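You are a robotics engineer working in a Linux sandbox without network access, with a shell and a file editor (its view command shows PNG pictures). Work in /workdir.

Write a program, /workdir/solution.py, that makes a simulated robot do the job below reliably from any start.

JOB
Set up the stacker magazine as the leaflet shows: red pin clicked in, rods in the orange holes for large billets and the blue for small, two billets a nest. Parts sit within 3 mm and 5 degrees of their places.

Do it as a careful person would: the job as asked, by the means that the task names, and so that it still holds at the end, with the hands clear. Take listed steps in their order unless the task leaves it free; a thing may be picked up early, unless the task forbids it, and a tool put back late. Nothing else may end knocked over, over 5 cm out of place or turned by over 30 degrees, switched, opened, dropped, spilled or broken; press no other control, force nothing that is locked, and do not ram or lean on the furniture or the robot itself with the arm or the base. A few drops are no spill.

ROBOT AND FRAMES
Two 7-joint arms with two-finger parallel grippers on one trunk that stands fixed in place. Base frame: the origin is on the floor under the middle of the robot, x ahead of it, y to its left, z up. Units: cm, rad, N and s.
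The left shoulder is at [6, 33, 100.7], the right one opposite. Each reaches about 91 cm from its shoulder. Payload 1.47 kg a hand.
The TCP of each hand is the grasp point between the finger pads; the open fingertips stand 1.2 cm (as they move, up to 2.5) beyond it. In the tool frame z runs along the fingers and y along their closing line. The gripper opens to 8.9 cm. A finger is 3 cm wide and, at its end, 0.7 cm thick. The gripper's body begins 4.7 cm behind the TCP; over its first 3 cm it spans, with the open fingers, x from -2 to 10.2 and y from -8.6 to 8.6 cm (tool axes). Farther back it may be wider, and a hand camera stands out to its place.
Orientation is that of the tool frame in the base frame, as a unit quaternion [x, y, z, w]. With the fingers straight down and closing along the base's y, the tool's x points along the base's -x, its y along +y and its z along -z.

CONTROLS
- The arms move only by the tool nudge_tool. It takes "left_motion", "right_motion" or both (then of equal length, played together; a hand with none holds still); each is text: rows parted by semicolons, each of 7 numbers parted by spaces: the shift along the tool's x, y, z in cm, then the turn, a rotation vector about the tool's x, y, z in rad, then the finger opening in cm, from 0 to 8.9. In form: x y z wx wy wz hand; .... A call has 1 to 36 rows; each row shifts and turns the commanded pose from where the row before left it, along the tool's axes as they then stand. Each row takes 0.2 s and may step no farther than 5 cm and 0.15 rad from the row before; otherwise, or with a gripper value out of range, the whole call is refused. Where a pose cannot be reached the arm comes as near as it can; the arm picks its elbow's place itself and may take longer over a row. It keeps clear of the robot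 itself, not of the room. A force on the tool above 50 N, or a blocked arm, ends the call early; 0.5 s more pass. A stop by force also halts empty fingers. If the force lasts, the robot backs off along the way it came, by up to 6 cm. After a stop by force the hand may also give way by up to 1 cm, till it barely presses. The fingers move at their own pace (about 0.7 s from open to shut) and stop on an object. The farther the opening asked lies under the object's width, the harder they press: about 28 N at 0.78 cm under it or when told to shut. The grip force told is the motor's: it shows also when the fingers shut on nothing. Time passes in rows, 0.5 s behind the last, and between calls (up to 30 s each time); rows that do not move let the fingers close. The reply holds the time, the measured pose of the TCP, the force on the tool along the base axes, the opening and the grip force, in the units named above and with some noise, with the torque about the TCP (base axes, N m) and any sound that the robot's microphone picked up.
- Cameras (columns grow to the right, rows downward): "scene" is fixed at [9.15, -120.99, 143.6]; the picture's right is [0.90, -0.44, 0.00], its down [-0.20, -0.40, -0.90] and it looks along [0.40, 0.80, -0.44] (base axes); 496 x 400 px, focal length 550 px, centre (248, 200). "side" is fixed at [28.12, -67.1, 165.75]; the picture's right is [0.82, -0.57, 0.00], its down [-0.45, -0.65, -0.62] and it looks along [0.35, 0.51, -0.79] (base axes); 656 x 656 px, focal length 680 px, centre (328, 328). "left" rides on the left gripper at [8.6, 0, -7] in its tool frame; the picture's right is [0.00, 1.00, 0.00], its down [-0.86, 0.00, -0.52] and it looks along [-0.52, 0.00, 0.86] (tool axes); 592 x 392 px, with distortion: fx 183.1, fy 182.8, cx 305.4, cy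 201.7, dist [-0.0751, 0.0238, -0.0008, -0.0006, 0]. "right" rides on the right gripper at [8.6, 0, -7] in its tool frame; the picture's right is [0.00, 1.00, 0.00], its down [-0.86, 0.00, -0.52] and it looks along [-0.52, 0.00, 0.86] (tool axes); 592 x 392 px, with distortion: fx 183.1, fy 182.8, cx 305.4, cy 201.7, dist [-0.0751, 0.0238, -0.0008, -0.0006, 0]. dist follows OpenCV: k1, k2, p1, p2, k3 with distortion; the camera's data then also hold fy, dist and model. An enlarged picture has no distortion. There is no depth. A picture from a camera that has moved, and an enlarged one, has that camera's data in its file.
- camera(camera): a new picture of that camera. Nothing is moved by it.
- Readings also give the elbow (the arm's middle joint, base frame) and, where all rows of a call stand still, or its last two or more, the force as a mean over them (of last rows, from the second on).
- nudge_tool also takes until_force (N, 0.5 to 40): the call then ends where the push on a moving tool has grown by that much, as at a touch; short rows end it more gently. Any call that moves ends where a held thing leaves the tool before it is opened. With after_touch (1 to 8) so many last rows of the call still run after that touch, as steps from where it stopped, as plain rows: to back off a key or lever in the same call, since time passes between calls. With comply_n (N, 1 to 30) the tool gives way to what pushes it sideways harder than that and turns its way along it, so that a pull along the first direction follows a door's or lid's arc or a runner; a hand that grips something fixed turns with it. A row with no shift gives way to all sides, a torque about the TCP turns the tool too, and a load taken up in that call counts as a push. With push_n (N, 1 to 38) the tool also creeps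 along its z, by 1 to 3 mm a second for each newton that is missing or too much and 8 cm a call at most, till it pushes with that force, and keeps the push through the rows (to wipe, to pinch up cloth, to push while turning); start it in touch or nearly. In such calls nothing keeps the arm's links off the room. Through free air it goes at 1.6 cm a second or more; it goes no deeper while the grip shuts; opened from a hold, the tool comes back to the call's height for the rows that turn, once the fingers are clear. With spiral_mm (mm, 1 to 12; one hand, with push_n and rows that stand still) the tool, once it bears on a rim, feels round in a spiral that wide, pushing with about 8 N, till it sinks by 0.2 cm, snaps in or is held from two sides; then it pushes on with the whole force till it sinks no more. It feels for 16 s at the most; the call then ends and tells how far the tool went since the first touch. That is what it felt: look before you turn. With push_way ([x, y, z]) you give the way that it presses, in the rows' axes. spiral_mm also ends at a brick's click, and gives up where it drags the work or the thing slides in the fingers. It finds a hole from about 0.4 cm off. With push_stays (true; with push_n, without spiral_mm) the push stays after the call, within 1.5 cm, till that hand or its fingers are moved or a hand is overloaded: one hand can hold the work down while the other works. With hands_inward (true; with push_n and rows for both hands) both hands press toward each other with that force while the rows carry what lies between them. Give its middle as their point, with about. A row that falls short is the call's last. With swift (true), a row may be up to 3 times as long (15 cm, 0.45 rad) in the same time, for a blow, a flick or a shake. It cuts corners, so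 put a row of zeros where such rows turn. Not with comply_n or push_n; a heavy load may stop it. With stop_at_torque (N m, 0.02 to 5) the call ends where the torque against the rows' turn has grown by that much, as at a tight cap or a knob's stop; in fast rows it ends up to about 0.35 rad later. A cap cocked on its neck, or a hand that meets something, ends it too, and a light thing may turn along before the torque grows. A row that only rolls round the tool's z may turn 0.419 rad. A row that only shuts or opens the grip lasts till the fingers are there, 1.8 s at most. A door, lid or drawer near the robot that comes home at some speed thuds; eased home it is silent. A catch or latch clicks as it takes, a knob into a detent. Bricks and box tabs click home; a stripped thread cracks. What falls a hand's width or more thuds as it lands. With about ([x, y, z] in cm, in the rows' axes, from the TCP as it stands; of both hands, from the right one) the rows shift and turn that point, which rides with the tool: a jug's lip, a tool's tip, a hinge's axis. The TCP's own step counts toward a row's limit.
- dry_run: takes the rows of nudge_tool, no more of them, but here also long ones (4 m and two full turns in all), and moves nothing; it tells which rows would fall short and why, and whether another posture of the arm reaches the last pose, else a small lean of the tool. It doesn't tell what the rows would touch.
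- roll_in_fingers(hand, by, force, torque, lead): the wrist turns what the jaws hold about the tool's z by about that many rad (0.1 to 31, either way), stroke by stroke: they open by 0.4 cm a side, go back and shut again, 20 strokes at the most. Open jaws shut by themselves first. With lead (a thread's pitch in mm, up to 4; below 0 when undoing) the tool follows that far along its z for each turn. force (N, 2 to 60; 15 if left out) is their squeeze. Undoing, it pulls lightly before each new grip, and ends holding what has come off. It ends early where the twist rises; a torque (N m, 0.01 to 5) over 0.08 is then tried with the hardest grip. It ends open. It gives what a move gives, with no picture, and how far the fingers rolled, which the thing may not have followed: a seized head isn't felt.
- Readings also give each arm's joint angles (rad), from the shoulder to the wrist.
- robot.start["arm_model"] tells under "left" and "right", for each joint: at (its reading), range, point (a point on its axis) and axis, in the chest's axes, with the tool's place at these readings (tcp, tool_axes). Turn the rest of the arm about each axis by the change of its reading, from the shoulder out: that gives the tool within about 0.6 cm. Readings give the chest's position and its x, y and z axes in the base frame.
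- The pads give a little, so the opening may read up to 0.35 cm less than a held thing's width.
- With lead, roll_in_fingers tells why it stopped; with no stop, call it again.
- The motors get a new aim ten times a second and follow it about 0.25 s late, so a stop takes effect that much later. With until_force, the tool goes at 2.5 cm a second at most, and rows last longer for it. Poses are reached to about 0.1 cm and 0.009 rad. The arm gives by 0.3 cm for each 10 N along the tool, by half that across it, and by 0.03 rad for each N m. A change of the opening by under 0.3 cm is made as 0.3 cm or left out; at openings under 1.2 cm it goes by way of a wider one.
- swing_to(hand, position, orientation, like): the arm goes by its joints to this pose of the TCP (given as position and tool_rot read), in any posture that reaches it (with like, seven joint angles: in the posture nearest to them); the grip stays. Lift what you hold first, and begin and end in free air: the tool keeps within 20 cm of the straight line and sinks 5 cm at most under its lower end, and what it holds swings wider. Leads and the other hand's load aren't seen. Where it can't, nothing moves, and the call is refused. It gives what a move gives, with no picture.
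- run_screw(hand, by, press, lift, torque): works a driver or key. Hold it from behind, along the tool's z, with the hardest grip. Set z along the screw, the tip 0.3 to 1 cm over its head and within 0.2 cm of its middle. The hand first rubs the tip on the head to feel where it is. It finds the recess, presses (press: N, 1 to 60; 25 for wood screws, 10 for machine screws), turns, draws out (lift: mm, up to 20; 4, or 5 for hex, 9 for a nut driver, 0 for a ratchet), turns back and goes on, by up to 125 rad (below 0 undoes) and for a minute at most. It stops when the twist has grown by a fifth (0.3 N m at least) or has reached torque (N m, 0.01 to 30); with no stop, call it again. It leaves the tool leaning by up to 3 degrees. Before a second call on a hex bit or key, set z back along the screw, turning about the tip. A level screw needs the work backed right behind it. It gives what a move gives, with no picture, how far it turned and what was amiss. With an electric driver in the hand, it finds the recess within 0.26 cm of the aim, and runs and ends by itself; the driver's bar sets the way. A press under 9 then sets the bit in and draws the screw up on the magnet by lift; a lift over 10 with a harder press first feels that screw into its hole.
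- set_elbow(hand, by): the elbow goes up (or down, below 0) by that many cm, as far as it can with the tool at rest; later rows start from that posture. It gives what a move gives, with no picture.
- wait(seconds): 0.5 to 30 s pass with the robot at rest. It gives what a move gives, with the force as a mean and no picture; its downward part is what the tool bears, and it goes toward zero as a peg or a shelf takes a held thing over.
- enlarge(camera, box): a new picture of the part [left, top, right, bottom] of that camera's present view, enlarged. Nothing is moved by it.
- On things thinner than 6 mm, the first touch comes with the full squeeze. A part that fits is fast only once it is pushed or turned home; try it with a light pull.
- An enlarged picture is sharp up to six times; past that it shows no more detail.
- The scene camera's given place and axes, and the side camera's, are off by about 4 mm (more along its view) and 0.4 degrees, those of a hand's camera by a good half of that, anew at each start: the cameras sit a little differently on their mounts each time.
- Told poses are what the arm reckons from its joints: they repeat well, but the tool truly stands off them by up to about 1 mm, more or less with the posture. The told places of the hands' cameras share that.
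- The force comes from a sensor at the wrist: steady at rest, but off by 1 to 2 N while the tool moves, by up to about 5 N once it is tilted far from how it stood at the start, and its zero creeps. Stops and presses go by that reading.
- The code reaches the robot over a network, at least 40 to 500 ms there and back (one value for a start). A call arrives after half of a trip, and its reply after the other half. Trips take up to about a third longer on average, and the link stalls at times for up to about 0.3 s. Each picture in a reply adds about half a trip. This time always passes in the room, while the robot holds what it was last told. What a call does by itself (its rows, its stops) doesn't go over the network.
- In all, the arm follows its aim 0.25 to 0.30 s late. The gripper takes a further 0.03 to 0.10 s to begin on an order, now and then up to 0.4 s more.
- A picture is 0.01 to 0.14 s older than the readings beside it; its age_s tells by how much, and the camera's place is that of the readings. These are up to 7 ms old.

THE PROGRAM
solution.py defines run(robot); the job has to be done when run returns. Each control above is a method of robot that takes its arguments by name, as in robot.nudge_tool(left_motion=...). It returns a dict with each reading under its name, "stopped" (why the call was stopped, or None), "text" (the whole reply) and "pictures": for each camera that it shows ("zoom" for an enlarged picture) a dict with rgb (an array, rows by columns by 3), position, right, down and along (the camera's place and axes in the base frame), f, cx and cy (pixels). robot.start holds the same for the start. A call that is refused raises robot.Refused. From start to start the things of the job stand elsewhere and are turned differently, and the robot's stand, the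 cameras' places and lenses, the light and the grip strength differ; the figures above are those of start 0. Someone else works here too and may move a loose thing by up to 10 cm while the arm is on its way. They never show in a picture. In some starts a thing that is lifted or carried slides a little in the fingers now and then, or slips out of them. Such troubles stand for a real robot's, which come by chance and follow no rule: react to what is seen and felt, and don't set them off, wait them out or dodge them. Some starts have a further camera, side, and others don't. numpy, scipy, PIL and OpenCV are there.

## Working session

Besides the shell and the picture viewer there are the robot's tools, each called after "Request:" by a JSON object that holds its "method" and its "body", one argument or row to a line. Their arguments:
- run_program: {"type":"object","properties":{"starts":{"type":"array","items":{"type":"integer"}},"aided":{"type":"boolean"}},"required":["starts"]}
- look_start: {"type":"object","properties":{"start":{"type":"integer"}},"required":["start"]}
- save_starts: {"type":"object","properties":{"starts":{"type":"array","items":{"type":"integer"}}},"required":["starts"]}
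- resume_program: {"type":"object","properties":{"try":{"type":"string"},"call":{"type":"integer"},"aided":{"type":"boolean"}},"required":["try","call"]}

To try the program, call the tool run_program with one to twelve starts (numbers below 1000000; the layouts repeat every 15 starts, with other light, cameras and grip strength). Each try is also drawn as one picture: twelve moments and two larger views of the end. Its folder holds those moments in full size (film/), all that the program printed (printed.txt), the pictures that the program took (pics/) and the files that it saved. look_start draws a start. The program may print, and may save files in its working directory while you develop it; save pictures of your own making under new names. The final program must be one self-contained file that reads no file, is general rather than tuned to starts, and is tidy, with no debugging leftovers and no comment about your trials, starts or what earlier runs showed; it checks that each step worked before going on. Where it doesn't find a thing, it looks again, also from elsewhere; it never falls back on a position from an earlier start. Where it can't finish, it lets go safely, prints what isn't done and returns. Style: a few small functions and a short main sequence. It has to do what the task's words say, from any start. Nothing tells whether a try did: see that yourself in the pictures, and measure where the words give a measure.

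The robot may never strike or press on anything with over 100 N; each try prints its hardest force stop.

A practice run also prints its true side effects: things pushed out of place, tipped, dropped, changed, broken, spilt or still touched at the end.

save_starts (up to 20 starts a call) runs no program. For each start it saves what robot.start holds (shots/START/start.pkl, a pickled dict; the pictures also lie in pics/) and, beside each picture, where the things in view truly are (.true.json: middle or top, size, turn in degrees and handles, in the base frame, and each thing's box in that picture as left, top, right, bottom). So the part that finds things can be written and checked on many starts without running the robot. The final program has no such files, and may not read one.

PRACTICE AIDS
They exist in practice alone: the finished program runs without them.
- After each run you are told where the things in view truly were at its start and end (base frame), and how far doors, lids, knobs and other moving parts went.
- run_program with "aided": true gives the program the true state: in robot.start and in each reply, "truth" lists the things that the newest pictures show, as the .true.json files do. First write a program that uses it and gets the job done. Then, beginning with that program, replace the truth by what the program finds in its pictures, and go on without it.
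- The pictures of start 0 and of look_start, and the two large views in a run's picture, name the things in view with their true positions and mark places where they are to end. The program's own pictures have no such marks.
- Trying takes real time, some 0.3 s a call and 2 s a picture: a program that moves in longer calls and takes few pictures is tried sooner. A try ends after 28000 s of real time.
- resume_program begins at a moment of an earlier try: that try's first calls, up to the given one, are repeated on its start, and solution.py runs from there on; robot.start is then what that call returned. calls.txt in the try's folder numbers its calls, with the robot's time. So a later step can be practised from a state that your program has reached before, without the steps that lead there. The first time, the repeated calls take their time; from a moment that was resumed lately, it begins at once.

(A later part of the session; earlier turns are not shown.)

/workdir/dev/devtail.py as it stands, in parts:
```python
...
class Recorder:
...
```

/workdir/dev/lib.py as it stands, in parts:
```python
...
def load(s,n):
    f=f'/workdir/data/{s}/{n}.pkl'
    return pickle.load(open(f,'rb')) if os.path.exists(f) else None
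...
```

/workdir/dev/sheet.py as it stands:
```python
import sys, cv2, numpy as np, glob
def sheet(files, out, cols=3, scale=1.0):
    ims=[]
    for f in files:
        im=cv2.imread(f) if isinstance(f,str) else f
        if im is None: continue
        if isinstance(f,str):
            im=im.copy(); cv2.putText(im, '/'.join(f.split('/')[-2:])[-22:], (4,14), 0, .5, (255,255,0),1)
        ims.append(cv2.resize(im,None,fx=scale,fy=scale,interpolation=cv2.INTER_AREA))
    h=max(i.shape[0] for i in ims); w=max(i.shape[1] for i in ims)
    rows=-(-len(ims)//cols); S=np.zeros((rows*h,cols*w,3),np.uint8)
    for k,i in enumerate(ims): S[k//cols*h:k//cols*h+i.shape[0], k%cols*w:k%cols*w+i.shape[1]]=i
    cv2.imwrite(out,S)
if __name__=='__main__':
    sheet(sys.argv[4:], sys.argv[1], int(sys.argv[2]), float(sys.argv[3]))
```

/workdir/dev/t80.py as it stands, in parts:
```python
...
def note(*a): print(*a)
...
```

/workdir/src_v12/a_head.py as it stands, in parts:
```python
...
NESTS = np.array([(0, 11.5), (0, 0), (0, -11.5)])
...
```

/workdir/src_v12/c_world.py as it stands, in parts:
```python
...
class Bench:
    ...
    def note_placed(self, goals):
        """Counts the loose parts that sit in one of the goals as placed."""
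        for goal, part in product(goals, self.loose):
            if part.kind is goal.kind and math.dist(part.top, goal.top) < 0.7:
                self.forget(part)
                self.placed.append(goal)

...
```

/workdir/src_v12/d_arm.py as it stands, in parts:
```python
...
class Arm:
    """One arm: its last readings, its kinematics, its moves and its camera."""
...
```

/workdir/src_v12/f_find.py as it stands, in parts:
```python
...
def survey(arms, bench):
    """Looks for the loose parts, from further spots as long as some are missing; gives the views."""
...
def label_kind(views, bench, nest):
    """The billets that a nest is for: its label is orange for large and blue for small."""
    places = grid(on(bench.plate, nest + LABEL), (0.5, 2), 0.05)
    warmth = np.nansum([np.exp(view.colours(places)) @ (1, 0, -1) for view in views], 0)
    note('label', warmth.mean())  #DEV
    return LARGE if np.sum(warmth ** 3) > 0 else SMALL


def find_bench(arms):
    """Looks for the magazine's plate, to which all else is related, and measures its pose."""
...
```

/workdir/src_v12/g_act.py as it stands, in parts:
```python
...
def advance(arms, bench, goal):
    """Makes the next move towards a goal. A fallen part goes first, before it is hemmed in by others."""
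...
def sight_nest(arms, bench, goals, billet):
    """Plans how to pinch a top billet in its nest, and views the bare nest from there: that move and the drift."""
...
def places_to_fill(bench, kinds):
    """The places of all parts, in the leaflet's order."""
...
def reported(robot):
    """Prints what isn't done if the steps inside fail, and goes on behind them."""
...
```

```bash
cd /workdir && sed -n 50,100p runs/053_start473/calls.txt | cut -c1-260; ls runs/053_start473/pics/*.png | xargs -n1 basename | head -40 | tr '\n' ' '
```

```text
50 106.3 s nudge_tool
51 106.5 s enlarge
52 108.7 s nudge_tool
53 111.3 s swing_to
54 113.8 s swing_to
55 115.7 s swing_to
56 117.6 s swing_to
57 118.6 s nudge_tool
58 118.8 s enlarge
59 120.9 s swing_to
60 122.1 s swing_to
61 123.5 s swing_to
62 124.9 s swing_to
63 125.9 s nudge_tool
64 126.0 s enlarge
65 132.4 s swing_to
66 134.0 s swing_to
67 134.2 s enlarge
68 143.5 s nudge_tool
69 143.7 s enlarge
70 146.9 s nudge_tool
71 148.8 s nudge_tool
72 150.7 s nudge_tool
73 153.0 s swing_to
74 154.3 s nudge_tool
75 156.8 s swing_to
76 158.1 s nudge_tool
77 158.3 s enlarge
78 160.2 s swing_to
79 160.3 s enlarge
80 162.1 s swing_to
81 163.5 s swing_to
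82 165.8 s swing_to
83 167.3 s swing_to
84 167.5 s enlarge
85 169.3 s swing_to
86 169.4 s enlarge
87 177.8 s swing_to
88 177.9 s enlarge
89 180.4 s swing_to
90 180.5 s enlarge
91 183.3 s swing_to
92 185.2 s swing_to
93 185.3 s enlarge
94 187.8 s swing_to
95 187.9 s enlarge
96 201.8 s swing_to
97 202.0 s enlarge
98 204.2 s swing_to
99 204.4 s enlarge
100 206.8 s swing_to
000_left.png 000_right.png 000_scene.png 000_side.png 004_zoom.png 009_zoom.png 012_zoom.png 015_zoom.png 019_zoom.png 026_zoom.png 029_zoom.png 033_zoom.png 037_zoom.png 039_zoom.png 043_zoom.png 045_zoom.png 048_zoom.png 050_zoom.png 056_zoom.png 059_zoom.png 064_zoom.png 073_zoom.png 080_zoom.png 084_zoom.png 087_zoom.png 096_zoom.png 098_zoom.png 104_zoom.png 106_zoom.png 109_zoom.png 111_zoom.png 114_zoom.png 117_zoom.png 120_zoom.png 122_zoom.png 127_zoom.png 130_zoom.png 133_zoom.png 135_zoom.png 138_zoom.png xargs: basename: terminated by signal 13
```

```bash
cd /workdir && grep -n -i "stop\|force" runs/053_start477/calls.txt | grep -v until_force | cut -c1-250 | head; head -5 runs/053_start477/calls.txt | cut -c1-300; cat dev/build.py; cat dev/mkresume.py | head -50
```

```text
1 3.6 s swing_to
2 5.5 s swing_to
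3 7.8 s swing_to
4 8.0 s enlarge
5 9.8 s swing_to
import glob, sys
src=''.join(open(f).read() for f in sorted(glob.glob('/workdir/src/*.py')))
if 'final' in sys.argv: src=''.join(l for l in src.splitlines(True) if not l.rstrip().endswith('#DEV'))
else: src+=open('/workdir/dev/devtail.py').read()
for a in sys.argv[1:]:
    if a.startswith('mode_'): src+=open(f'/workdir/dev/{a}.py').read()
compile(src,'solution.py','exec'); open('/workdir/solution.py','w').write(src); print(len(src.splitlines()),'lines')
"""mkresume.py run n [script]: dev build that goes on from the survey that ended at call n"""
import sys,pickle,glob,subprocess,os
run,n=sys.argv[1],int(sys.argv[2])
d=pickle.load(open(f'runs/{run}/b{n:03d}.pkl','rb')); d.pop('truth'); d['mounts']={}
for f in sorted(glob.glob(f'runs/{run}/s*.pkl'),key=lambda f:-int(f.split('/s')[-1][:-4])):
    s=pickle.load(open(f,'rb')); d['mounts'].setdefault(s['side'],s['mount'])
    if len(d['mounts'])==2: break
subprocess.run([sys.executable,'dev/build.py'])
import numpy as np
def plain(x):
    if isinstance(x,np.ndarray): return x.tolist()
    if isinstance(x,dict): return {k:plain(v) for k,v in x.items()}
    if isinstance(x,(list,tuple)): return [plain(v) for v in x]
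    return x
body=open(sys.argv[3]).read() if len(sys.argv)>3 else '''
    try: fill(arms, bench, goals)
    except Trouble as t: note('NOT DONE', t)
'''
open('solution.py','a').write('''
_R = %r
def run(robot):
    robot = Recorder(robot); arms = [Arm(robot, "left"), Arm(robot, "right")]; K = {k.name: k for k in KINDS}
    bench = Bench(np.array(_R['plate'])); bench.rack, bench.leaflet = np.array(_R['rack']), tuple(map(np.array, _R['leaflet']))
    bench.loose = [Part(K[k], np.array(t), np.array(a)) for k, t, a in _R['placed'] + _R['loose']]
    for a in arms: a.mount = np.array(_R['mounts'][a.side]); a.keep_from(bench.plate[1] + WALL); a.opening = a.width
    goals = list(places_to_fill(bench, [LARGE, SMALL, LARGE])); bench.note_placed(goals)
''' % plain(d) + body)
```

```bash
cd /workdir && python - <<'E'
import json,glob
from PIL import Image, ImageDraw
r='runs/053_start473/pics/'
ns=['000_side','043_zoom','050_zoom','056_zoom','059_zoom','064_zoom','073_zoom','080_zoom','084_zoom','087_zoom','096_zoom','098_zoom']
W,H=480,320
out=Image.new('RGB',(3*W,4*H))
for i,n in enumerate(ns):
    im=Image.open(r+n+'.png').convert('RGB').resize((W,H),Image.LANCZOS); ImageDraw.Draw(im).text((3,3),n,fill=(0,255,255)); out.paste(im,(i%3*W,i//3*H))
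    j=json.load(open(r+n+'.json')); print(n,j['position'],j['along'])
out.save('tmp/s.png')
E
sed -n 1,80p runs/053_start473/calls.txt | awk '{printf "%s:%s:%s ",$1,$2,$4}'; cat dev/devtail.py
```

```text
000_side [41.24, -70.44, 167.2] [0.2126, 0.4995, -0.8398]
043_zoom [65.89, -32.55, 117.08] [-0.0193, 0.001, -0.9998]
050_zoom [57.92, -60.59, 117.02] [-0.0199, 0.0027, -0.9998]
056_zoom [58.04, 5.38, 117.13] [-0.02, 0.0028, -0.9998]
059_zoom [58.01, 23.31, 117.14] [-0.0172, 0.0014, -0.9998]
064_zoom [74.56, -9.41, 101.36] [-0.0168, 0.0132, -0.9998]
073_zoom [71.38, -18.45, 102.14] [0.3222, -0.0008, -0.9467]
080_zoom [74.47, -27.61, 101.35] [-0.0146, -0.0168, -0.9997]
084_zoom [45.73, 12.06, 98.02] [0.5182, -0.0001, -0.8553]
087_zoom [45.68, 12.43, 87.62] [0.5173, -0.0003, -0.8558]
096_zoom [65.92, -32.48, 117.06] [-0.0185, -0.0014, -0.9998]
098_zoom [69.97, -58.45, 117.09] [-0.0199, -0.0022, -0.9998]
1:3.6:swing_to 2:7.8:swing_to 3:8.0:enlarge 4:10.0:swing_to 5:12.2:swing_to 6:13.6:swing_to 7:13.7:enlarge 8:20.9:swing_to 9:21.0:enlarge 10:23.1:swing_to 11:25.0:swing_to 12:25.2:enlarge 13:27.0:swing_to 14:29.0:swing_to 15:29.1:enlarge 16:33.4:nudge_tool 17:36.2:swing_to 18:38.2:swing_to 19:40.3:swing_to 20:40.5:enlarge 21:42.4:swing_to 22:44.2:swing_to 23:44.4:enlarge 24:46.4:swing_to 25:48.3:swing_to 26:48.5:enlarge 27:52.2:nudge_tool 28:53.9:swing_to 29:54.1:enlarge 30:55.9:swing_to 31:56.1:enlarge 32:58.0:swing_to 33:59.9:swing_to 34:60.1:enlarge 35:62.6:swing_to 36:62.8:enlarge 37:74.7:swing_to 38:74.9:enlarge 39:76.5:swing_to 40:76.7:enlarge 41:78.3:swing_to 42:79.9:swing_to 43:82.1:swing_to 44:83.4:swing_to 45:83.6:enlarge 46:86.1:swing_to 47:86.2:enlarge 48:102.8:swing_to 49:104.5:swing_to 50:106.3:nudge_tool 51:106.5:enlarge 52:108.7:nudge_tool 53:111.3:swing_to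 54:113.8:swing_to 55:115.7:swing_to 56:117.6:swing_to 57:118.6:nudge_tool 58:118.8:enlarge 59:120.9:swing_to 60:122.1:swing_to 61:123.5:swing_to 62:124.9:swing_to 63:125.9:nudge_tool 64:126.0:enlarge 65:132.4:swing_to 66:134.0:swing_to 67:134.2:enlarge 68:143.5:nudge_tool 69:143.7:enlarge 70:146.9:nudge_tool 71:148.8:nudge_tool 72:150.7:nudge_tool 73:153.0:swing_to 74:154.3:nudge_tool 75:156.8:swing_to 76:158.1:nudge_tool 77:158.3:enlarge 78:160.2:swing_to 79:160.3:enlarge 80:162.1:swing_to 

import pickle as _pickle, time as _time, json as _json
np.set_printoptions(precision=2, suppress=True, linewidth=200)
_S = dict(n=0, calls=0, t0=_time.time(), truth={})
def note(*a): print(*[round(float(x), 2) if isinstance(x, (float, np.floating)) else x for x in a], file=open('log.txt', 'a'))
def note_move(arm, options):
    r = arm.reply
    extra = [l.replace('; the commanded pose', '|').split('|')[0] for l in r['text'].split('\n') if not l.startswith(('left_', 'right_', 'chest', 't:', 'stops so far'))]
    import re
    extra = [e for e in (re.sub(r'(left|right) joints allow a turn.*?\]', '', l) for l in extra) if e.strip()]
    held = []
    for t in r.get('truth') or []:
        c = np.array(t['centre'])
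        if np.linalg.norm(c - arm.tcp) < 7 and arm.width > arm.opening + 0.3 and abs((arm.axes.T @ (c - arm.tcp))[1]) < 0.8 and apart(c, arm.tcp) < 2.5 + 3 * (t.get('tilt', 0) > 45):
            held += ['HELD', arm.axes.T @ (c - arm.tcp), 'tilt', t.get('tilt')]
    note('      #%d t%.0f %s' % (_S['calls'], r['t'], arm.side[0]), arm.tcp, 'y%.0f t%.0f w%.2f/%.1f' % (math.atan2(arm.axes[0, 1], -arm.axes[1, 1]) / DEG, math.atan2(arm.axes[2, 0], -arm.axes[2, 2]) / DEG, arm.width, arm.opening), 'F', np.array(r[arm.side + '_contact_force']).round(0), {k: v for k, v in options.items() if k != 'push_way'} or '', 'E%.0f' % r[arm.side + '_elbow'][1], *held, *extra)
def note_shot(arm, shot):
    _pickle.dump(dict(shot, t=arm.reply['t'], mount=arm.mount, tcp=arm.tcp, tool=arm.axes, side=arm.side, width=arm.width, truth=_S.get('last')), open('s%03d.pkl' % _S['calls'], 'wb'))
    note('      #%d shot' % _S['calls'], arm.side)
def note_plan(m, goal):
    note('MOVE', m.arm.side, m.part.kind.name, m.part.top, 'y%.0f t%.0f' % (m.taking.yaw / DEG, m.taking.tilt / DEG), 'w', m.hold.width, '->', m.place.top, 'y%.0f t%.0f rise %.1f' % (m.putting.yaw / DEG, m.putting.tilt / DEG, m.putting.rise), 'cost', m.cost, '' if m.place is goal else 'STAGE', 'real %.0f' % (_time.time() - _S['t0']))
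class Recorder:
    def __init__(self, robot):
        self._r = robot; self.start = dict(robot.start); self.Refused = robot.Refused
        if 'arm_model' not in self.start: self.start['arm_model'] = _MODEL
    def __getattr__(self, name):
        def call(**kw):
            _S['calls'] += 1
            r = getattr(self._r, name)(**kw)
            if r.get('truth'): _S['last'] = r['truth']
            return r
        return call
_MODEL = {'left': {'at': [0.64315, -0.40841, -0.27053, 2.12319, -0.10559, 1.4118, -2.73144], 'range': [[-3.05433, 3.05433], [-2.02458, 2.05949], [-3.05433, 3.05433], [-0.05236, 3.15905], [-3.05433, 3.05433], [-1.65806, 3.10669], [-3.05433, 3.05433]], 'point': [[6.0, 33.0, 0.0], [6.0, 33.0, 0.0], [-3.31, 39.98, 26.89], [1.24, 38.32, 28.9], [33.69, 25.09, 31.18], [33.69, 25.09, 31.18], [40.68, 22.03, 21.5]], 'axis': [[0.0, 0.0, -1.0], [0.5997, 0.8002, 0.0], [0.3178, -0.2382, -0.9177], [0.3816, 0.9182, -0.1062], [-0.9056, 0.3944, 0.1557], [0.399, 0.9169, -0.002], [-0.0017, 0.0029, 1.0]], 'slides': [False, False, False, False, False, False, False], 'tcp': [40.7, 21.99, 6.52], 'tool_axes': [[-1.0, 0.0003, -0.0017], [0.0003, 1.0, -0.0029], [0.0017, -0.0029, -1.0]]}, 'right': {'at': [1.0177, -0.48956, -0.37123, 2.12599, -0.17261, 1.47829, -2.4398], 'range': [[-3.05433, 3.05433], [-2.02458, 2.05949], [-3.05433, 3.05433], [-0.05236, 3.15905], [-3.05433, 3.05433], [-1.65806, 3.10669], [-3.05433, 3.05433]], 'point': [[6.0, -33.0, 0.0], [6.0, -33.0, 0.0], [-1.24, -44.73, 25.86], [2.65, -42.05, 28.16], [30.07, -20.56, 32.59], [30.07, -20.56, 32.59], [35.87, -15.65, 22.88]], 'axis': [[0.0, 0.0, 1.0], [-0.8509, 0.5253, 0.0], [-0.2471, -0.4002, 0.8825], [-0.6247, 0.762, 0.1706], [0.7597, 0.6436, -0.0927], [-0.6465, 0.763, -0.0004], [0.0, -0.0005, -1.0]], 'slides':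 [False, False, False, False, False, False, False], 'tcp': [35.87, -15.66, 7.9], 'tool_axes': [[-1.0, -0.0011, 0.0], [-0.0011, 1.0, -0.0005], [0.0, -0.0005, -1.0]]}}

def truth_off(part):
    for t in _S.get('last') or []:
        if math.dist(t['centre'], part.middle) < 1.5: return 'truth', t['centre']
    return ''
_survey = survey
def survey(arms, bench):
    views = _survey(arms, bench)
    T = {tuple(np.round(t['centre'])): t for v in views for t in _TR.get(id(v.shot), [])}
    odd = [(t['name'][:5], t['centre'], 'b%.0f' % (t['yaw'] + 90), t['tilt']) for t in T.values() if 3 < t.get('tilt', 0) < 177]
    note('SURVEYED', len(views), 'missing', [bench.missing(k) for k in KINDS], 'odd', odd)
    _pickle.dump(dict(plate=bench.plate, rack=bench.rack, leaflet=bench.leaflet, loose=[(p.kind.name, p.top, p.axis) for p in bench.loose], placed=[(p.kind.name, p.top, p.axis) for p in bench.placed], truth=list(T.values())), open('b%03d.pkl' % _S['calls'], 'wb'))
    return views
_TR = {}
_note_shot = note_shot
def note_shot(arm, shot):
    _TR[id(shot)] = _S.get('last') or []; _note_shot(arm, shot)
```

View /workdir/tmp/s.png

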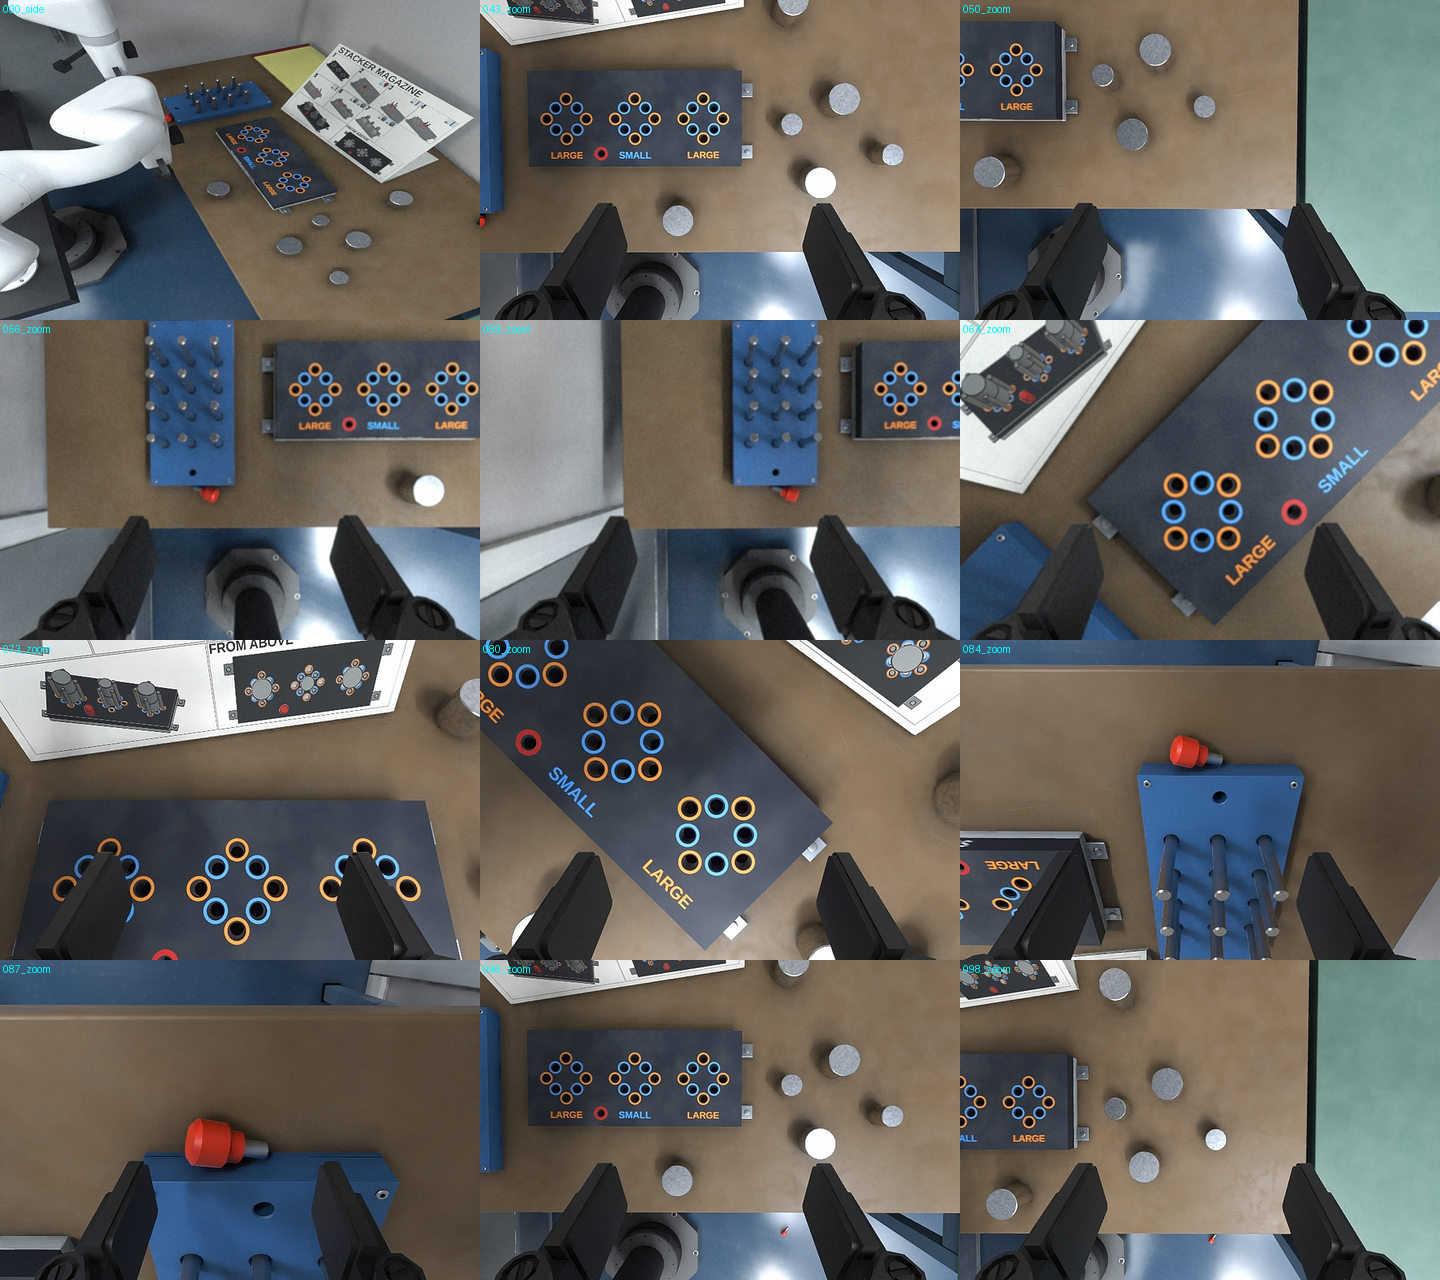

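```bash
cd /workdir && cat dev/mode_pin.py; ls src; cat dev/lg.sh; sed -n 48,135p runs/053_start477/calls.txt | awk '{printf "%s:%s:%s ",$1,$2,$4}'; python - <<'E'
import json,glob
from PIL import Image, ImageDraw
r='/workdir/runs/053_start477/pics/'
fs=sorted(glob.glob(r+'*_zoom.png'))
print([f[-12:-9] for f in fs[:40]])
fs=fs[12:32]
W,H=380,252
out=Image.new('RGB',(4*W,5*H))
for i,f in enumerate(fs):
    im=Image.open(f).convert('RGB').resize((W,H),Image.LANCZOS); ImageDraw.Draw(im).text((3,3),f[-12:-9],fill=(0,255,255)); out.paste(im,(i%4*W,i//4*H))
out.save('/workdir/tmp/s.png')
E
python dev/build.py mode_pin
```

```text
goals = lambda b, k, g=goals: list(g(b, k))[:1]
a_head.py
b_vision.py
c_world.py
d_arm.py
e_plan.py
f_find.py
g_act.py
#!/bin/bash
# lg.sh run from to [width]
sed -n "$2,$3p" runs/$1/log.txt | sed -E 's/ (left|right) joints allow a turn about the tool.s z of: \[[^]]*\]//; s/^ +#/#/; s/  +/ /g; s/\[ /[/g; s/(left|right) hand out of reach, approached as far as the arm can/OOR/' | cut -c1-${4:-200}
48:83.1:enlarge 49:100.3:swing_to 50:101.7:swing_to 51:102.6:nudge_tool 52:102.7:enlarge 53:105.4:swing_to 54:106.9:swing_to 55:108.8:swing_to 56:109.6:nudge_tool 57:109.8:enlarge 58:112.1:nudge_tool 59:114.7:swing_to 60:116.1:swing_to 61:117.6:swing_to 62:119.9:swing_to 63:120.8:nudge_tool 64:121.0:enlarge 65:123.8:nudge_tool 66:126.0:swing_to 67:128.5:swing_to 68:130.5:swing_to 69:130.6:enlarge 70:137.2:nudge_tool 71:137.4:enlarge 72:139.4:nudge_tool 73:140.7:nudge_tool 74:142.5:swing_to 75:143.8:swing_to 76:145.1:nudge_tool 77:145.2:enlarge 78:147.0:swing_to 79:147.2:enlarge 80:149.0:swing_to 81:150.5:swing_to 82:151.8:swing_to 83:152.0:enlarge 84:154.6:swing_to 85:154.7:enlarge 86:164.8:swing_to 87:166.4:swing_to 88:168.3:swing_to 89:168.4:enlarge 90:170.3:swing_to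 91:175.2:nudge_tool 92:175.3:enlarge 93:178.3:nudge_tool 94:179.6:nudge_tool 95:181.3:nudge_tool 96:183.1:swing_to 97:184.7:swing_to 98:186.3:swing_to 99:188.0:swing_to 100:188.8:nudge_tool 101:189.0:enlarge 102:190.3:nudge_tool 103:194.5:nudge_tool 104:196.2:nudge_tool 105:204.8:nudge_tool 106:205.9:nudge_tool 107:207.6:nudge_tool 108:209.4:swing_to 109:210.9:swing_to 110:212.3:swing_to 111:213.6:nudge_tool 112:214.8:nudge_tool 113:216.5:nudge_tool 114:217.8:nudge_tool 115:219.1:nudge_tool 116:220.3:nudge_tool 117:221.6:nudge_tool 118:222.9:nudge_tool 119:224.2:nudge_tool 120:225.4:nudge_tool 121:226.7:nudge_tool 122:228.0:nudge_tool 123:229.3:nudge_tool 124:230.5:nudge_tool 125:231.8:nudge_tool 126:233.1:nudge_tool 127:234.4:nudge_tool 128:235.6:nudge_tool 129:236.9:nudge_tool 130:238.2:nudge_tool 131:239.5:nudge_tool 132:240.7:nudge_tool 133:242.0:nudge_tool 134:243.3:nudge_tool 135:245.0:nudge_tool ['005', '010', '014', '018', '021', '028', '031', '035', '039', '041', '046', '049', '052', '054', '058', '060', '065', '071', '080', '086', '089', '096', '098', '102', '105', '110', '114', '124', '167', '170', '176', '183', '186', '188', '195', '202', '205', '207', '213', '220']
1580 lines
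```

View /workdir/tmp/s.png

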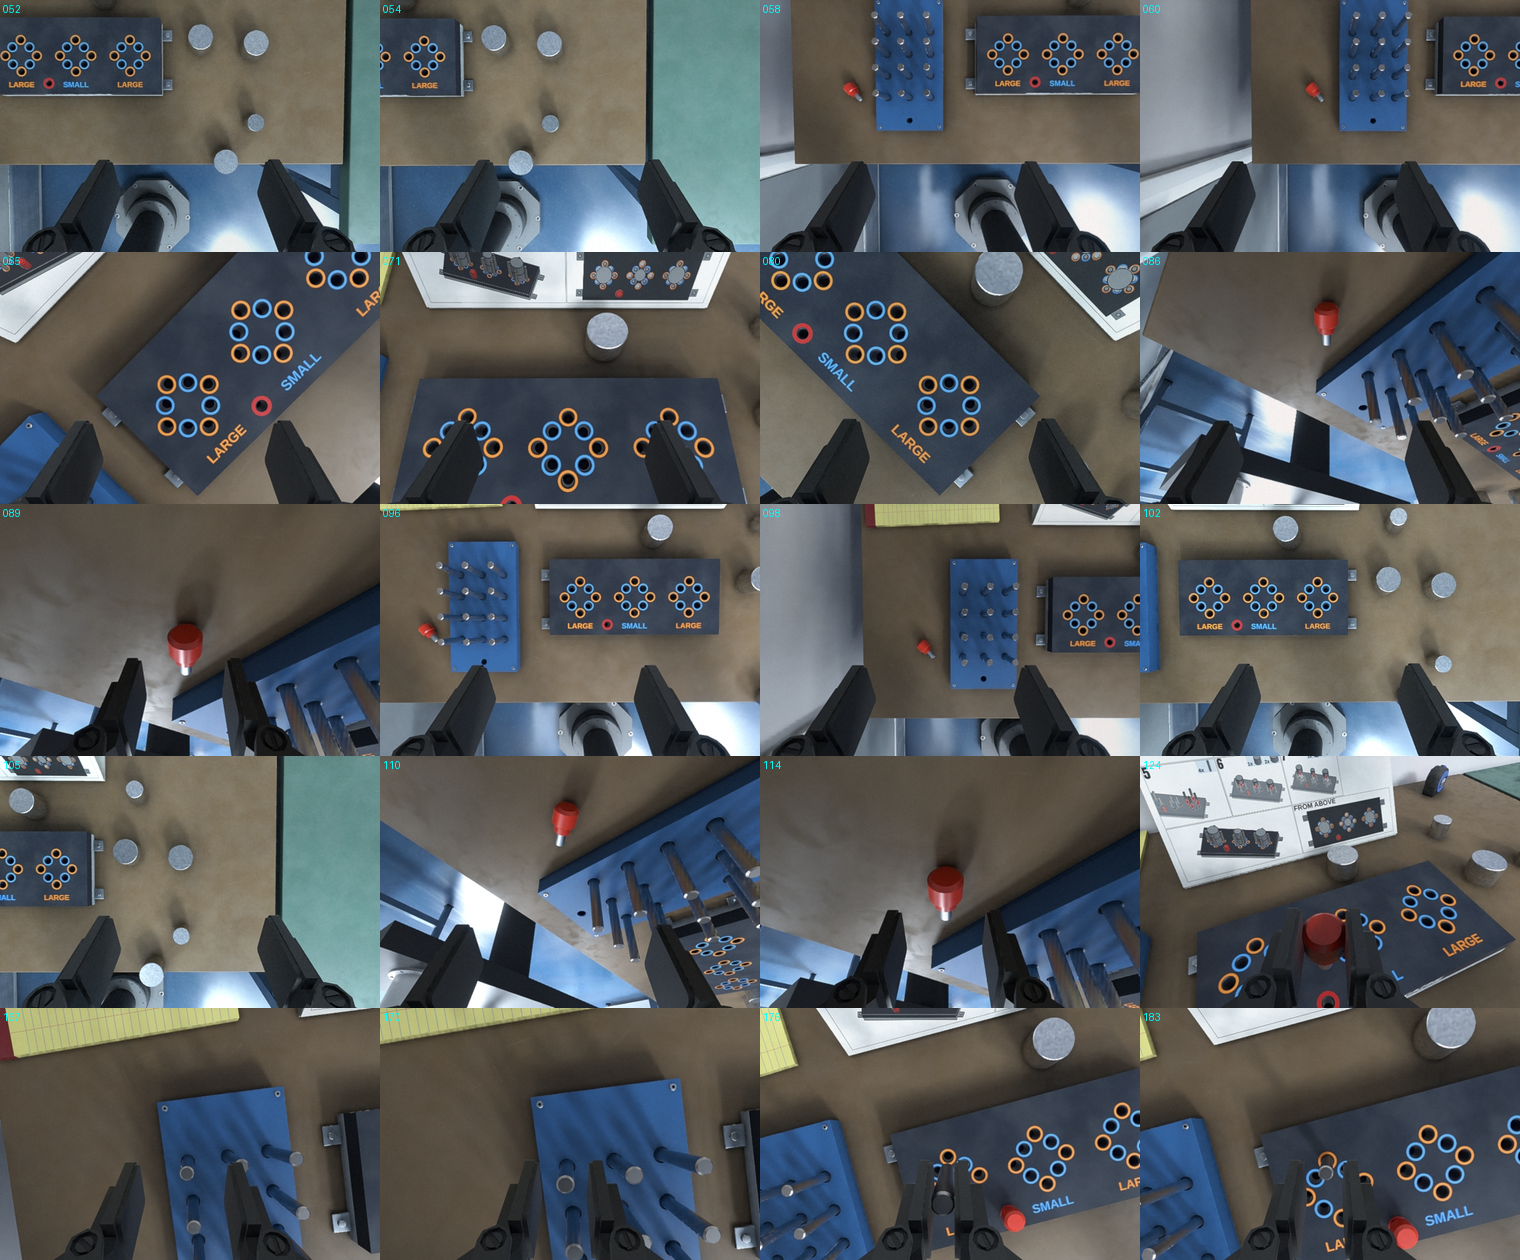

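```bash
cd /workdir && cat > dev/mode_pin.py <<'E'

def run(robot):
    robot = Recorder(robot); arms = [Arm(robot, "left"), Arm(robot, "right")]
    with reported(robot):
        bench = find_bench(arms)
        views = survey(arms, bench)
        _pickle.dump(dict(plate=bench.plate), open('bench.pkl', 'wb'))
        goals = list(places_to_fill(bench, [label_kind(views, bench, nest) for nest in NESTS]))
        sights = [sight_nest(arms, bench, goals, billet) for billet in goals[-3:]]
        try:
            for _ in range(4):
                bench.note_placed(goals)
                if goals[0] in bench.placed: break
                try: advance(arms, bench, goals[0])
                except Trouble as t:
                    print('Looking again', t); note('TROUBLE', t)
                    if 'no pin' in str(t): break
                    survey(arms, bench)
        finally: note('END', goals[0] in bench.placed)
E
python dev/build.py mode_pin; grep -n "#DEV" src/*.py | cut -c1-170
```

```text
1597 lines
src/b_vision.py:127:    note('   circle', guess, 'off', (centre - guess)[:2], 'r %.3f of %.2f score %.2f share %.2f' % (seen_radius, radius, score.max(), share), good)  #
src/b_vision.py:209:    note('calibrate', fit.x, [len(s[1]) for s in sightings], np.sqrt(np.mean(fit.fun[:-6]**2)))  #DEV
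src/d_arm.py:69:        self.reply = reply  #DEV
src/d_arm.py:120:        note_move(self, options)  #DEV
src/d_arm.py:155:            note_move(self, dict(swing=round(float(np.abs(joints - self.joints).max()), 2)))  #DEV
src/d_arm.py:157:            note('REFUSED', tcp, joints, self.joints)  #DEV
src/d_arm.py:175:        return note_shot(self, s := self.robot.enlarge(camera=self.side, box=box)["pictures"]["zoom"]) or s  #DEV
src/f_find.py:29:    note('plate', score, plate)  #DEV
src/f_find.py:40:    note('rack', score, rack)  #DEV
src/f_find.py:134:                if anywhere: note('FOUND', kind.name, score, part.middle, 'b%.0f e%.0f' % (part.bearing / DEG, math.asin(part.axis[2]) / DEG))  #DEV
src/f_find.py:135:        if found: note('stock', kind.name, bench.missing(kind), *['%.2f' % s for s in sorted([s for s, p in found])[::-1][:14]])  #DEV
src/f_find.py:157:    note('label', warmth.mean())  #DEV
src/g_act.py:12:        note('   pin', part.top, overlap, pin.top, pin.bearing / DEG)  #DEV
src/g_act.py:36:    note('STRAIGHTEN', rod.top, top)  #DEV
src/g_act.py:70:    note('   touch_down', arm.stopped, arm.tcp - start, growth)  #DEV
src/g_act.py:105:    note('   aim: held off (tool)', arm.axes.T @ (seen.top - held.top), 'drift', drift)  #DEV
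src/g_act.py:131:        note('   put: short by', arm.tcp - tcp)  #DEV
src/g_act.py:134:            note('   spiral: short by', arm.tcp - tcp)  #DEV
src/g_act.py:137:            note('   eased: short by', arm.tcp - tcp)  #DEV
src/g_act.py:159:        note('   put: short by', arm.tcp - tcp)  #DEV
src/g_act.py:192:        note('   press', arm.tcp - tcp)  #DEV
src/g_act.py:205:        note_plan(move, goal)  #DEV
src/g_act.py:219:    note('DIG', part.middle, [rod.top for rod in rods])  #DEV
src/g_act.py:234:    note('SHOVE', arm.side, move.part.top, pose.yaw / DEG, pose.tilt / DEG, move.grip_tcp)  #DEV
src/g_act.py:276:            note('TROUBLE', trouble)  #DEV
src/g_act.py:311:    note('PINCH', arm.side, pinch.cost, pinch.taking.yaw / DEG, pinch.taking.tilt / DEG, pinch.grip_tcp, drift)  #DEV
src/g_act.py:341:        note('CENTRE', billet.kind.name, 'top' if on_top else 'lower', offset, 'drift', drift, truth_off(billet))  #DEV
src/g_act.py:371:        note('NOT DONE', trouble)  #DEV
src/g_act.py:375:    robot = Recorder(robot)  #DEV
src/g_act.py:380:        _pickle.dump(dict(plate=bench.plate, rack=bench.rack, leaflet=bench.leaflet), open('bench.pkl', 'wb'))  #DEV
```

Request:
{"method": "run_program", "body": {
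  "starts": [473,477],
  "aided": false
}}

```text
start 473: the program ran to its end; ended at 202 s after 109 calls; force stops 0; side effects: none; picture: runs/054_start473/film.png
truly, at the start (base frame, cm): guide rod middle [63.1, 18.6, 78.9], turned -90.0 degrees; guide rod middle [63.1, 14.0, 78.9], turned -90.0 degrees; guide rod middle [63.1, 9.4, 78.9], turned -90.0 degrees; guide rod middle [67.7, 18.6, 78.9], turned -90.0 degrees; guide rod middle [67.7, 14.0, 78.9], turned -90.0 degrees; guide rod middle [67.7, 9.4, 78.9], turned -90.0 degrees; guide rod middle [72.3, 18.6, 78.9], turned -90.0 degrees; guide rod middle [72.3, 14.0, 78.9], turned -90.0 degrees; guide rod middle [72.3, 9.4, 78.9], turned -90.0 degrees; guide rod middle [76.9, 18.6, 78.9], turned -90.0 degrees; guide rod middle [76.9, 14.0, 78.9], turned -90.0 degrees; guide rod middle [76.9, 9.4, 78.9], turned -90.0 degrees; large billet middle [75.1, -53.4, 76.0], turned 14.0 degrees; small billet middle [65.8, -61.5, 76.0], turned -157.0 degrees; large billet middle [91.2, -44.9, 76.0], turned -176.0 degrees; large billet middle [61.2, -49.5, 76.0], turned 27.0 degrees
truly, at the end (base frame, cm): guide rod middle [63.1, 18.6, 78.9], turned -90.0 degrees; guide rod middle [63.1, 14.0, 78.9], turned -90.0 degrees; guide rod middle [63.1, 9.4, 78.9], turned -90.0 degrees; guide rod middle [67.7, 18.6, 78.9], turned -90.0 degrees; guide rod middle [67.7, 14.0, 78.9], turned -90.0 degrees; guide rod middle [67.7, 9.4, 78.9], turned -90.0 degrees; guide rod middle [72.3, 18.6, 78.9], turned -90.0 degrees; guide rod middle [72.3, 14.0, 78.9], turned -90.0 degrees; guide rod middle [72.3, 9.4, 78.9], turned -90.0 degrees; guide rod middle [76.9, 18.6, 78.9], turned -90.0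 degrees; guide rod middle [76.9, 14.0, 78.9], turned -90.0 degrees; guide rod middle [76.9, 9.4, 78.9], turned -90.0 degrees; large billet middle [75.1, -53.4, 76.0], turned 14.0 degrees; small billet middle [65.8, -61.5, 76.0], turned -157.0 degrees; large billet middle [91.2, -44.9, 76.0], turned -176.0 degrees; large billet middle [61.2, -49.5, 76.0], turned 27.0 degrees

start 477: the program ran to its end; ended at 330 s after 177 calls; force stops 0; side effects: none; picture: runs/054_start477/film.png
truly, at the start (base frame, cm): guide rod middle [63.1, 38.6, 78.9], turned -90.0 degrees; guide rod middle [63.1, 34.0, 78.9], turned -90.0 degrees; guide rod middle [63.1, 29.4, 78.9], turned -90.0 degrees; guide rod middle [67.7, 38.6, 78.9], turned -90.0 degrees; guide rod middle [67.7, 34.0, 78.9], turned -90.0 degrees; guide rod middle [67.7, 29.4, 78.9], turned -90.0 degrees; guide rod middle [72.3, 38.6, 78.9], turned -90.0 degrees; guide rod middle [72.3, 34.0, 78.9], turned -90.0 degrees; guide rod middle [72.3, 29.4, 78.9], turned -90.0 degrees; guide rod middle [76.9, 38.6, 78.9], turned -90.0 degrees; guide rod middle [76.9, 34.0, 78.9], turned -90.0 degrees; guide rod middle [76.9, 29.4, 78.9], turned -90.0 degrees; large billet middle [74.4, -36.6, 76.0], turned -109.0 degrees; small billet middle [88.6, -27.0, 76.0], turned -49.0 degrees; large billet middle [86.2, -3.5, 76.0], turned 138.0 degrees; large billet middle [49.5, -30.3, 76.0], turned 94.0 degrees
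truly, at the end (base frame, cm): guide rod middle [63.1, 38.6, 78.9], turned -90.0 degrees; guide rod middle [63.1, 34.0, 78.9], turned -90.0 degrees; guide rod middle [63.1, 29.4, 78.9], turned -90.0 degrees; guide rod middle [67.7, 38.6, 78.9], turned -90.0 degrees; guide rod middle [67.7, 34.0, 78.9], turned -90.0 degrees; guide rod middle [67.7, 29.4, 78.9], turned -90.0 degrees; guide rod middle [72.3, 38.6, 78.9], turned -90.0 degrees; guide rod middle [72.3, 34.0, 78.9], turned -90.0 degrees; guide rod middle [72.3, 29.4, 78.9], turned -90.0 degrees; guide rod middle [76.9, 38.6, 78.9], turned -90.0 degrees; guide rod middle [76.9, 34.0, 78.9], turned -90.0 degrees; guide rod middle [76.9, 29.4, 78.9], turned -90.0 degrees; large billet middle [74.4, -36.6, 76.0], turned -109.0 degrees; small billet middle [88.6, -27.0, 76.0], turned -49.0 degrees; large billet middle [86.2, -3.5, 76.0], turned 138.0 degrees; large billet middle [49.5, -30.3, 76.0], turned 94.0 degrees
Looking again a pin has been moved
Looking again a pin has been moved
Looking again a pin has been moved
Looking again a pin has been moved
```

```bash
cd /workdir; n=$(grep -n '^MOVE\|   pin' runs/054_start473/log.txt | head -1 | cut -d: -f1); bash dev/lg.sh 054_start473 $((n-4)) 400 190; echo; grep -n 'MOVE\|   pin\|TROUBLE\|stock pin' runs/054_start477/log.txt | cut -c1-200
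```

```text
#64 shot right
#65 t121 r [62.95 -9.16 90.99] y114 t14 w8.87/8.9 F [-0. 1. -0.] {'swing': 0.03} E-29
#66 t123 r [54.34 12.06 91. ] y-180 t-0 w8.87/8.9 F [0. -0. -0.] {'swing': 0.01} E-17
#67 shot right
 pin [54.1 9.92 75.19] 0.87 [54.12 10. 75.19] -108.0
MOVE right pin [54.12 10. 75.19] y180 t0 w 4.8 -> [68.58 -21.97 78.39] y18 t0 rise 0.2 cost 20.16 STAGE real 198
#68 t132 r [54.16 12.2 80.54] y180 t0 w7.00/7.0 F [0. -0. 0.] {'until_force': 8} E-16
#69 shot right
 pin [54.12 10. 75.19] 0.91 [54.3 9.97 75.19] -102.0
#70 t135 r [54.25 12.11 76.6 ] y179 t-0 w7.00/7.0 F [0. -0. 0.] {'until_force': 6} E-15
#71 t137 r [54.25 12.16 76.65] y179 t-0 w4.72/3.9 F [1. 1. 2.] E-15
#72 t139 r [54.29 12.17 90.92] y179 t-0 w4.72/3.9 F [0. -0. -0.] E-17
#73 t141 r [61.75 -6.02 90.95] y99 t-0 w4.72/3.9 F [-0. 0. -1.] {'swing': 0.01} E-24
#74 t143 r [69.14 -24.16 91. ] y18 t0 w4.64/3.9 F [-0. -0. -0.] {'swing': 0.01} E-30
#75 t144 r [69.12 -24.14 90.96] y18 t0 w4.64/3.9 F [-0. 0. -0.] E-30
#76 t149 r [69.08 -24.04 80.14] y18 t0 w4.64/3.9 F [0. 0. -0.] {'until_force': 6} E-30
 put: short by [-0.05 0.05 0.04]
#77 t150 r [69.08 -24.04 80.15] y18 t0 w5.72/5.7 F [0. 0. -0.] E-30
#78 t152 r [69.18 -23.99 91.05] y18 t-0 w5.72/5.7 F [0. 0. -0.] E-30
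#79 t155 r [68.55 -21.51 91.03] y90 t-15 w5.72/5.7 F [0. -0. -0.] {'swing': 0.02} E-26
#80 t156 r [68.61 -21.46 91.04] y90 t-15 w6.52/6.5 F [0. 0. 0.] E-26
#81 shot right
 pin [68.58 -21.97 78.39] 0.73 [70.47 -21.98 78.39] 84.0
MOVE right pin [70.47 -21.98 78.39] y84 t-15 w 2.4 -> [66.3 -12.77 79.99] y15 t75 rise 0.0 cost 9.6 real 247
#82 t158 r [70.55 -21.5 91.01] y84 t-15 w6.52/6.5 F [0. -0. 0.] {'swing': 0.0} E-26
#83 t162 r [70.48 -21.47 84.23] y84 t-15 w4.52/4.5 F [0. 0. 0.] {'until_force': 8} E-26
#84 shot right
 pin [70.47 -21.98 78.39] 0.81 [70.49 -22.04 78.39] 81.0
#85 t165 r [70.51 -21.44 80.31] y84 t-15 w4.52/4.5 F [0. -0. 0.] {'until_force': 6} E-26
#86 t167 r [70.51 -21.44 80.31] y84 t-15 w2.52/1.5 F [0. -0. 0.] E-26
#87 t168 r [70.47 -21.4 91.03] y84 t-15 w2.52/1.5 F [0. 0. -0.] E-26
#88 t170 r [68.94 -19.4 91.01] y71 t5 w2.52/1.5 F [0. 0. -0.] {'swing': 0.01} E-29
#89 t172 r [67.43 -17.41 91.06] y49 t28 w2.52/1.5 F [0. 0. -0.] {'swing': 0.01} E-30
#90 t174 r [65.94 -15.32 91.01] y26 t53 w2.52/1.5 F [0. 1. -0.] {'swing': 0.01} E-28
#91 t175 r [64.48 -13.26 91.03] y15 t75 w2.52/1.5 F [0. 1. -1.] {'swing': 0.01} E-25
#92 t176 r [64.5 -13.3 91.03] y15 t75 w2.52/1.5 F [0. 1. -1.] E-25
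#93 shot right
 pin [66.35 -12.81 90.49] 0.72 [66.3 -12.76 90.49] 0.0
 aim: held off (tool) [-0.01 -0.06 -0.03] drift [-0.09 0.15 0. ]
#94 t178 r [64.35 -13.15 91.02] y15 t75 w2.52/1.5 F [0. 0. -1.] E-25
#95 t182 r [64.41 -13.17 83.25] y15 t75 w2.52/1.5 F [0. 1. -0.] {'until_force': 8} E-24
#96 t184 r [64.57 -13.23 81. ] y15 t76 w2.48/1.5 F [2. 2. -0.] {'until_force': 8} E-23 stopped in row 2 (right hand): the force on the tool changed by as much as was asked
 put: short by [0.16 -0.07 0.46]
#97 t185 r [64.57 -13.23 81. ] y15 t76 w2.48/1.5 F [-0. 1. 2.] E-23
#98 t187 r [64.56 -13.23 80.99] y15 t76 w2.48/1.5 F [-1. 0. 4.] E-23
#99 t188 r [64.55 -13.23 80.99] y15 t76 w2.48/1.5 F [-2. 0. 6.] E-23
#100 t189 r [64.54 -13.24 80.98] y15 t76 w2.48/1.5 F [-1. 1. 7.] E-23
#101 t191 r [64.53 -13.24 80.97] y15 t76 w2.48/1.5 F [-0. 0. 8.] E-23
#102 t192 r [64.5 -13.23 80.94] y15 t77 w2.48/1.5 F [-1. 0. 10.] E-23
#103 t193 r [64.52 -13.22 80.9 ] y15 t77 w2.48/1.5 F [-2. 0. 12.] E-23
#104 t195 r [64.51 -13.22 80.86] y15 t77 w2.48/1.5 F [-1. 1. 13.] E-23
#105 t196 r [64.49 -13.22 80.82] y15 t77 w2.48/1.5 F [-0. 0. 14.] E-23
#106 t198 r [64.44 -13.22 80.45] y15 t77 w2.48/1.5 F [0. 1. 11.] E-23 heard: snap
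#107 t198 r [64.45 -13.21 80.48] y15 t76 w2.48/1.5 F [3. 2. 1.] E-23
 eased: short by [0.04 -0.05 -0.06]
#108 t200 r [64.31 -13.26 80.38] y15 t76 w3.28/3.3 F [0. 1. -0.] E-23
#109 t201 r [64.39 -13.28 90.97] y15 t76 w3.28/3.3 F [0. 1. -1.] E-25
END True

46:stock pin 0 0.92 0.90 0.28 -0.06 -0.28 -0.30
59:stock pin 0 0.92 0.91 0.90 0.88 0.28 -0.06 -0.21 -0.28 -0.30 -0.30 -0.37
88:   pin [66.14 48.05 75.25] 0.89 [66.09 48.   75.25] 42.0
89:MOVE left pin [66.09 48.   75.25] y42 t-15 w 2.4 -> [66.2   7.24 80.05] y-23 t75 rise 0.0 cost 6.14  real 188
92:   pin [66.09 48.   75.25] 0.74 [65.17 47.23 74.05] -180.0
94:TROUBLE a pin has been moved
108:stock pin 0 0.92 0.91 0.27 -0.06 -0.29 -0.31
121:stock pin 0 0.92 0.92 0.91 0.88 0.27 -0.06 -0.19 -0.29 -0.30 -0.31 -0.37
128:   pin [66.14 47.98 75.25] 0.9 [66.09 47.98 75.25] 42.0
129:MOVE left pin [66.09 47.98 75.25] y42 t-15 w 2.4 -> [66.2   7.24 80.05] y-23 t75 rise 0.0 cost 6.21  real 270
132:   pin [66.09 47.98 75.25] 0.72 [65.17 47.21 74.05] -180.0
134:TROUBLE a pin has been moved
148:stock pin 0 0.92 0.92 0.27 -0.06 -0.28 -0.32
161:stock pin 0 0.92 0.92 0.92 0.88 0.27 -0.06 -0.18 -0.28 -0.31 -0.32 -0.36
169:   pin [66.15 48.04 75.25] 0.89 [66.05 47.94 75.25] 42.0
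170:MOVE left pin [66.05 47.94 75.25] y42 t-15 w 2.4 -> [66.2   7.24 80.05] y-23 t75 rise 0.0 cost 10.19  real 351
173:   pin [66.05 47.94 75.25] 0.73 [65.18 47.17 74.05] -180.0
175:TROUBLE a pin has been moved
189:stock pin 0 0.92 0.91 0.27 -0.06 -0.29 -0.31
202:stock pin 0 0.92 0.92 0.91 0.88 0.27 -0.06 -0.18 -0.29 -0.30 -0.31 -0.36
210:   pin [66.15 47.97 75.25] 0.89 [66.05 47.97 75.25] 42.0
211:MOVE left pin [66.05 47.97 75.25] y42 t-15 w 2.4 -> [66.2   7.24 80.05] y-23 t75 rise 0.0 cost 10.13  real 435
214:   pin [66.05 47.97 75.25] 0.73 [65.19 47.2  74.05] -180.0
216:TROUBLE a pin has been moved
230:stock pin 0 0.92 0.91 0.28 -0.06 -0.28 -0.32
243:stock pin 0 0.92 0.92 0.91 0.87 0.28 -0.06 -0.21 -0.28 -0.31 -0.32 -0.36
```

```bash
cd /workdir && cat > solution.py <<'E'
def run(robot):
    print("\n".join(l for l in robot.start["text"].split("\n") if not l.startswith(("right_", "chest", "left_joint", "left_elbow")))[:900])
E
cat dev/lib.py; ls runs/054_start477/*.pkl | xargs -n1 basename | tr '\n' ' '
```

```text
import glob, pickle, json, os, sys, time
sys.path.insert(0,'/workdir/dev')
from sheet import sheet
for f in sorted(glob.glob('/workdir/'+os.environ.get('SRC','src')+'/*.py')): exec(compile(open(f).read(), f, 'exec'))
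def note(*a): pass
def note_move(*a): pass
np.set_printoptions(precision=3, suppress=True, linewidth=170)
def load(s,n):
    f=f'/workdir/data/{s}/{n}.pkl'
    return pickle.load(open(f,'rb')) if os.path.exists(f) else None
def truth(s): return json.load(open(f'/workdir/data/{s}/truth.json'))
def gray(a,lo=0,hi=1): return cv2.cvtColor(np.uint8(np.clip((a[::-1,::-1]-lo)/(hi-lo),0,1)*255),cv2.COLOR_GRAY2BGR)
def rgbof(c): return np.uint8(np.clip(np.nan_to_num(np.exp(c)-15),0,255))[::-1,::-1,::-1].copy()
b048.pkl b094.pkl b121.pkl b149.pkl b177.pkl bench.pkl s004.pkl s008.pkl s011.pkl s014.pkl s017.pkl s022.pkl s025.pkl s028.pkl s031.pkl s033.pkl s037.pkl s039.pkl s041.pkl s043.pkl s046.pkl s048.pkl s052.pkl s057.pkl s064.pkl s069.pkl s071.pkl s077.pkl s079.pkl s083.pkl s085.pkl s087.pkl s089.pkl s092.pkl s094.pkl s096.pkl s098.pkl s104.pkl s106.pkl s110.pkl s112.pkl s114.pkl s116.pkl s119.pkl s121.pkl s124.pkl s126.pkl s132.pkl s134.pkl s138.pkl s140.pkl s142.pkl s144.pkl s147.pkl s149.pkl s152.pkl s154.pkl s160.pkl s162.pkl s166.pkl s168.pkl s170.pkl s172.pkl s175.pkl s177.pkl 
```

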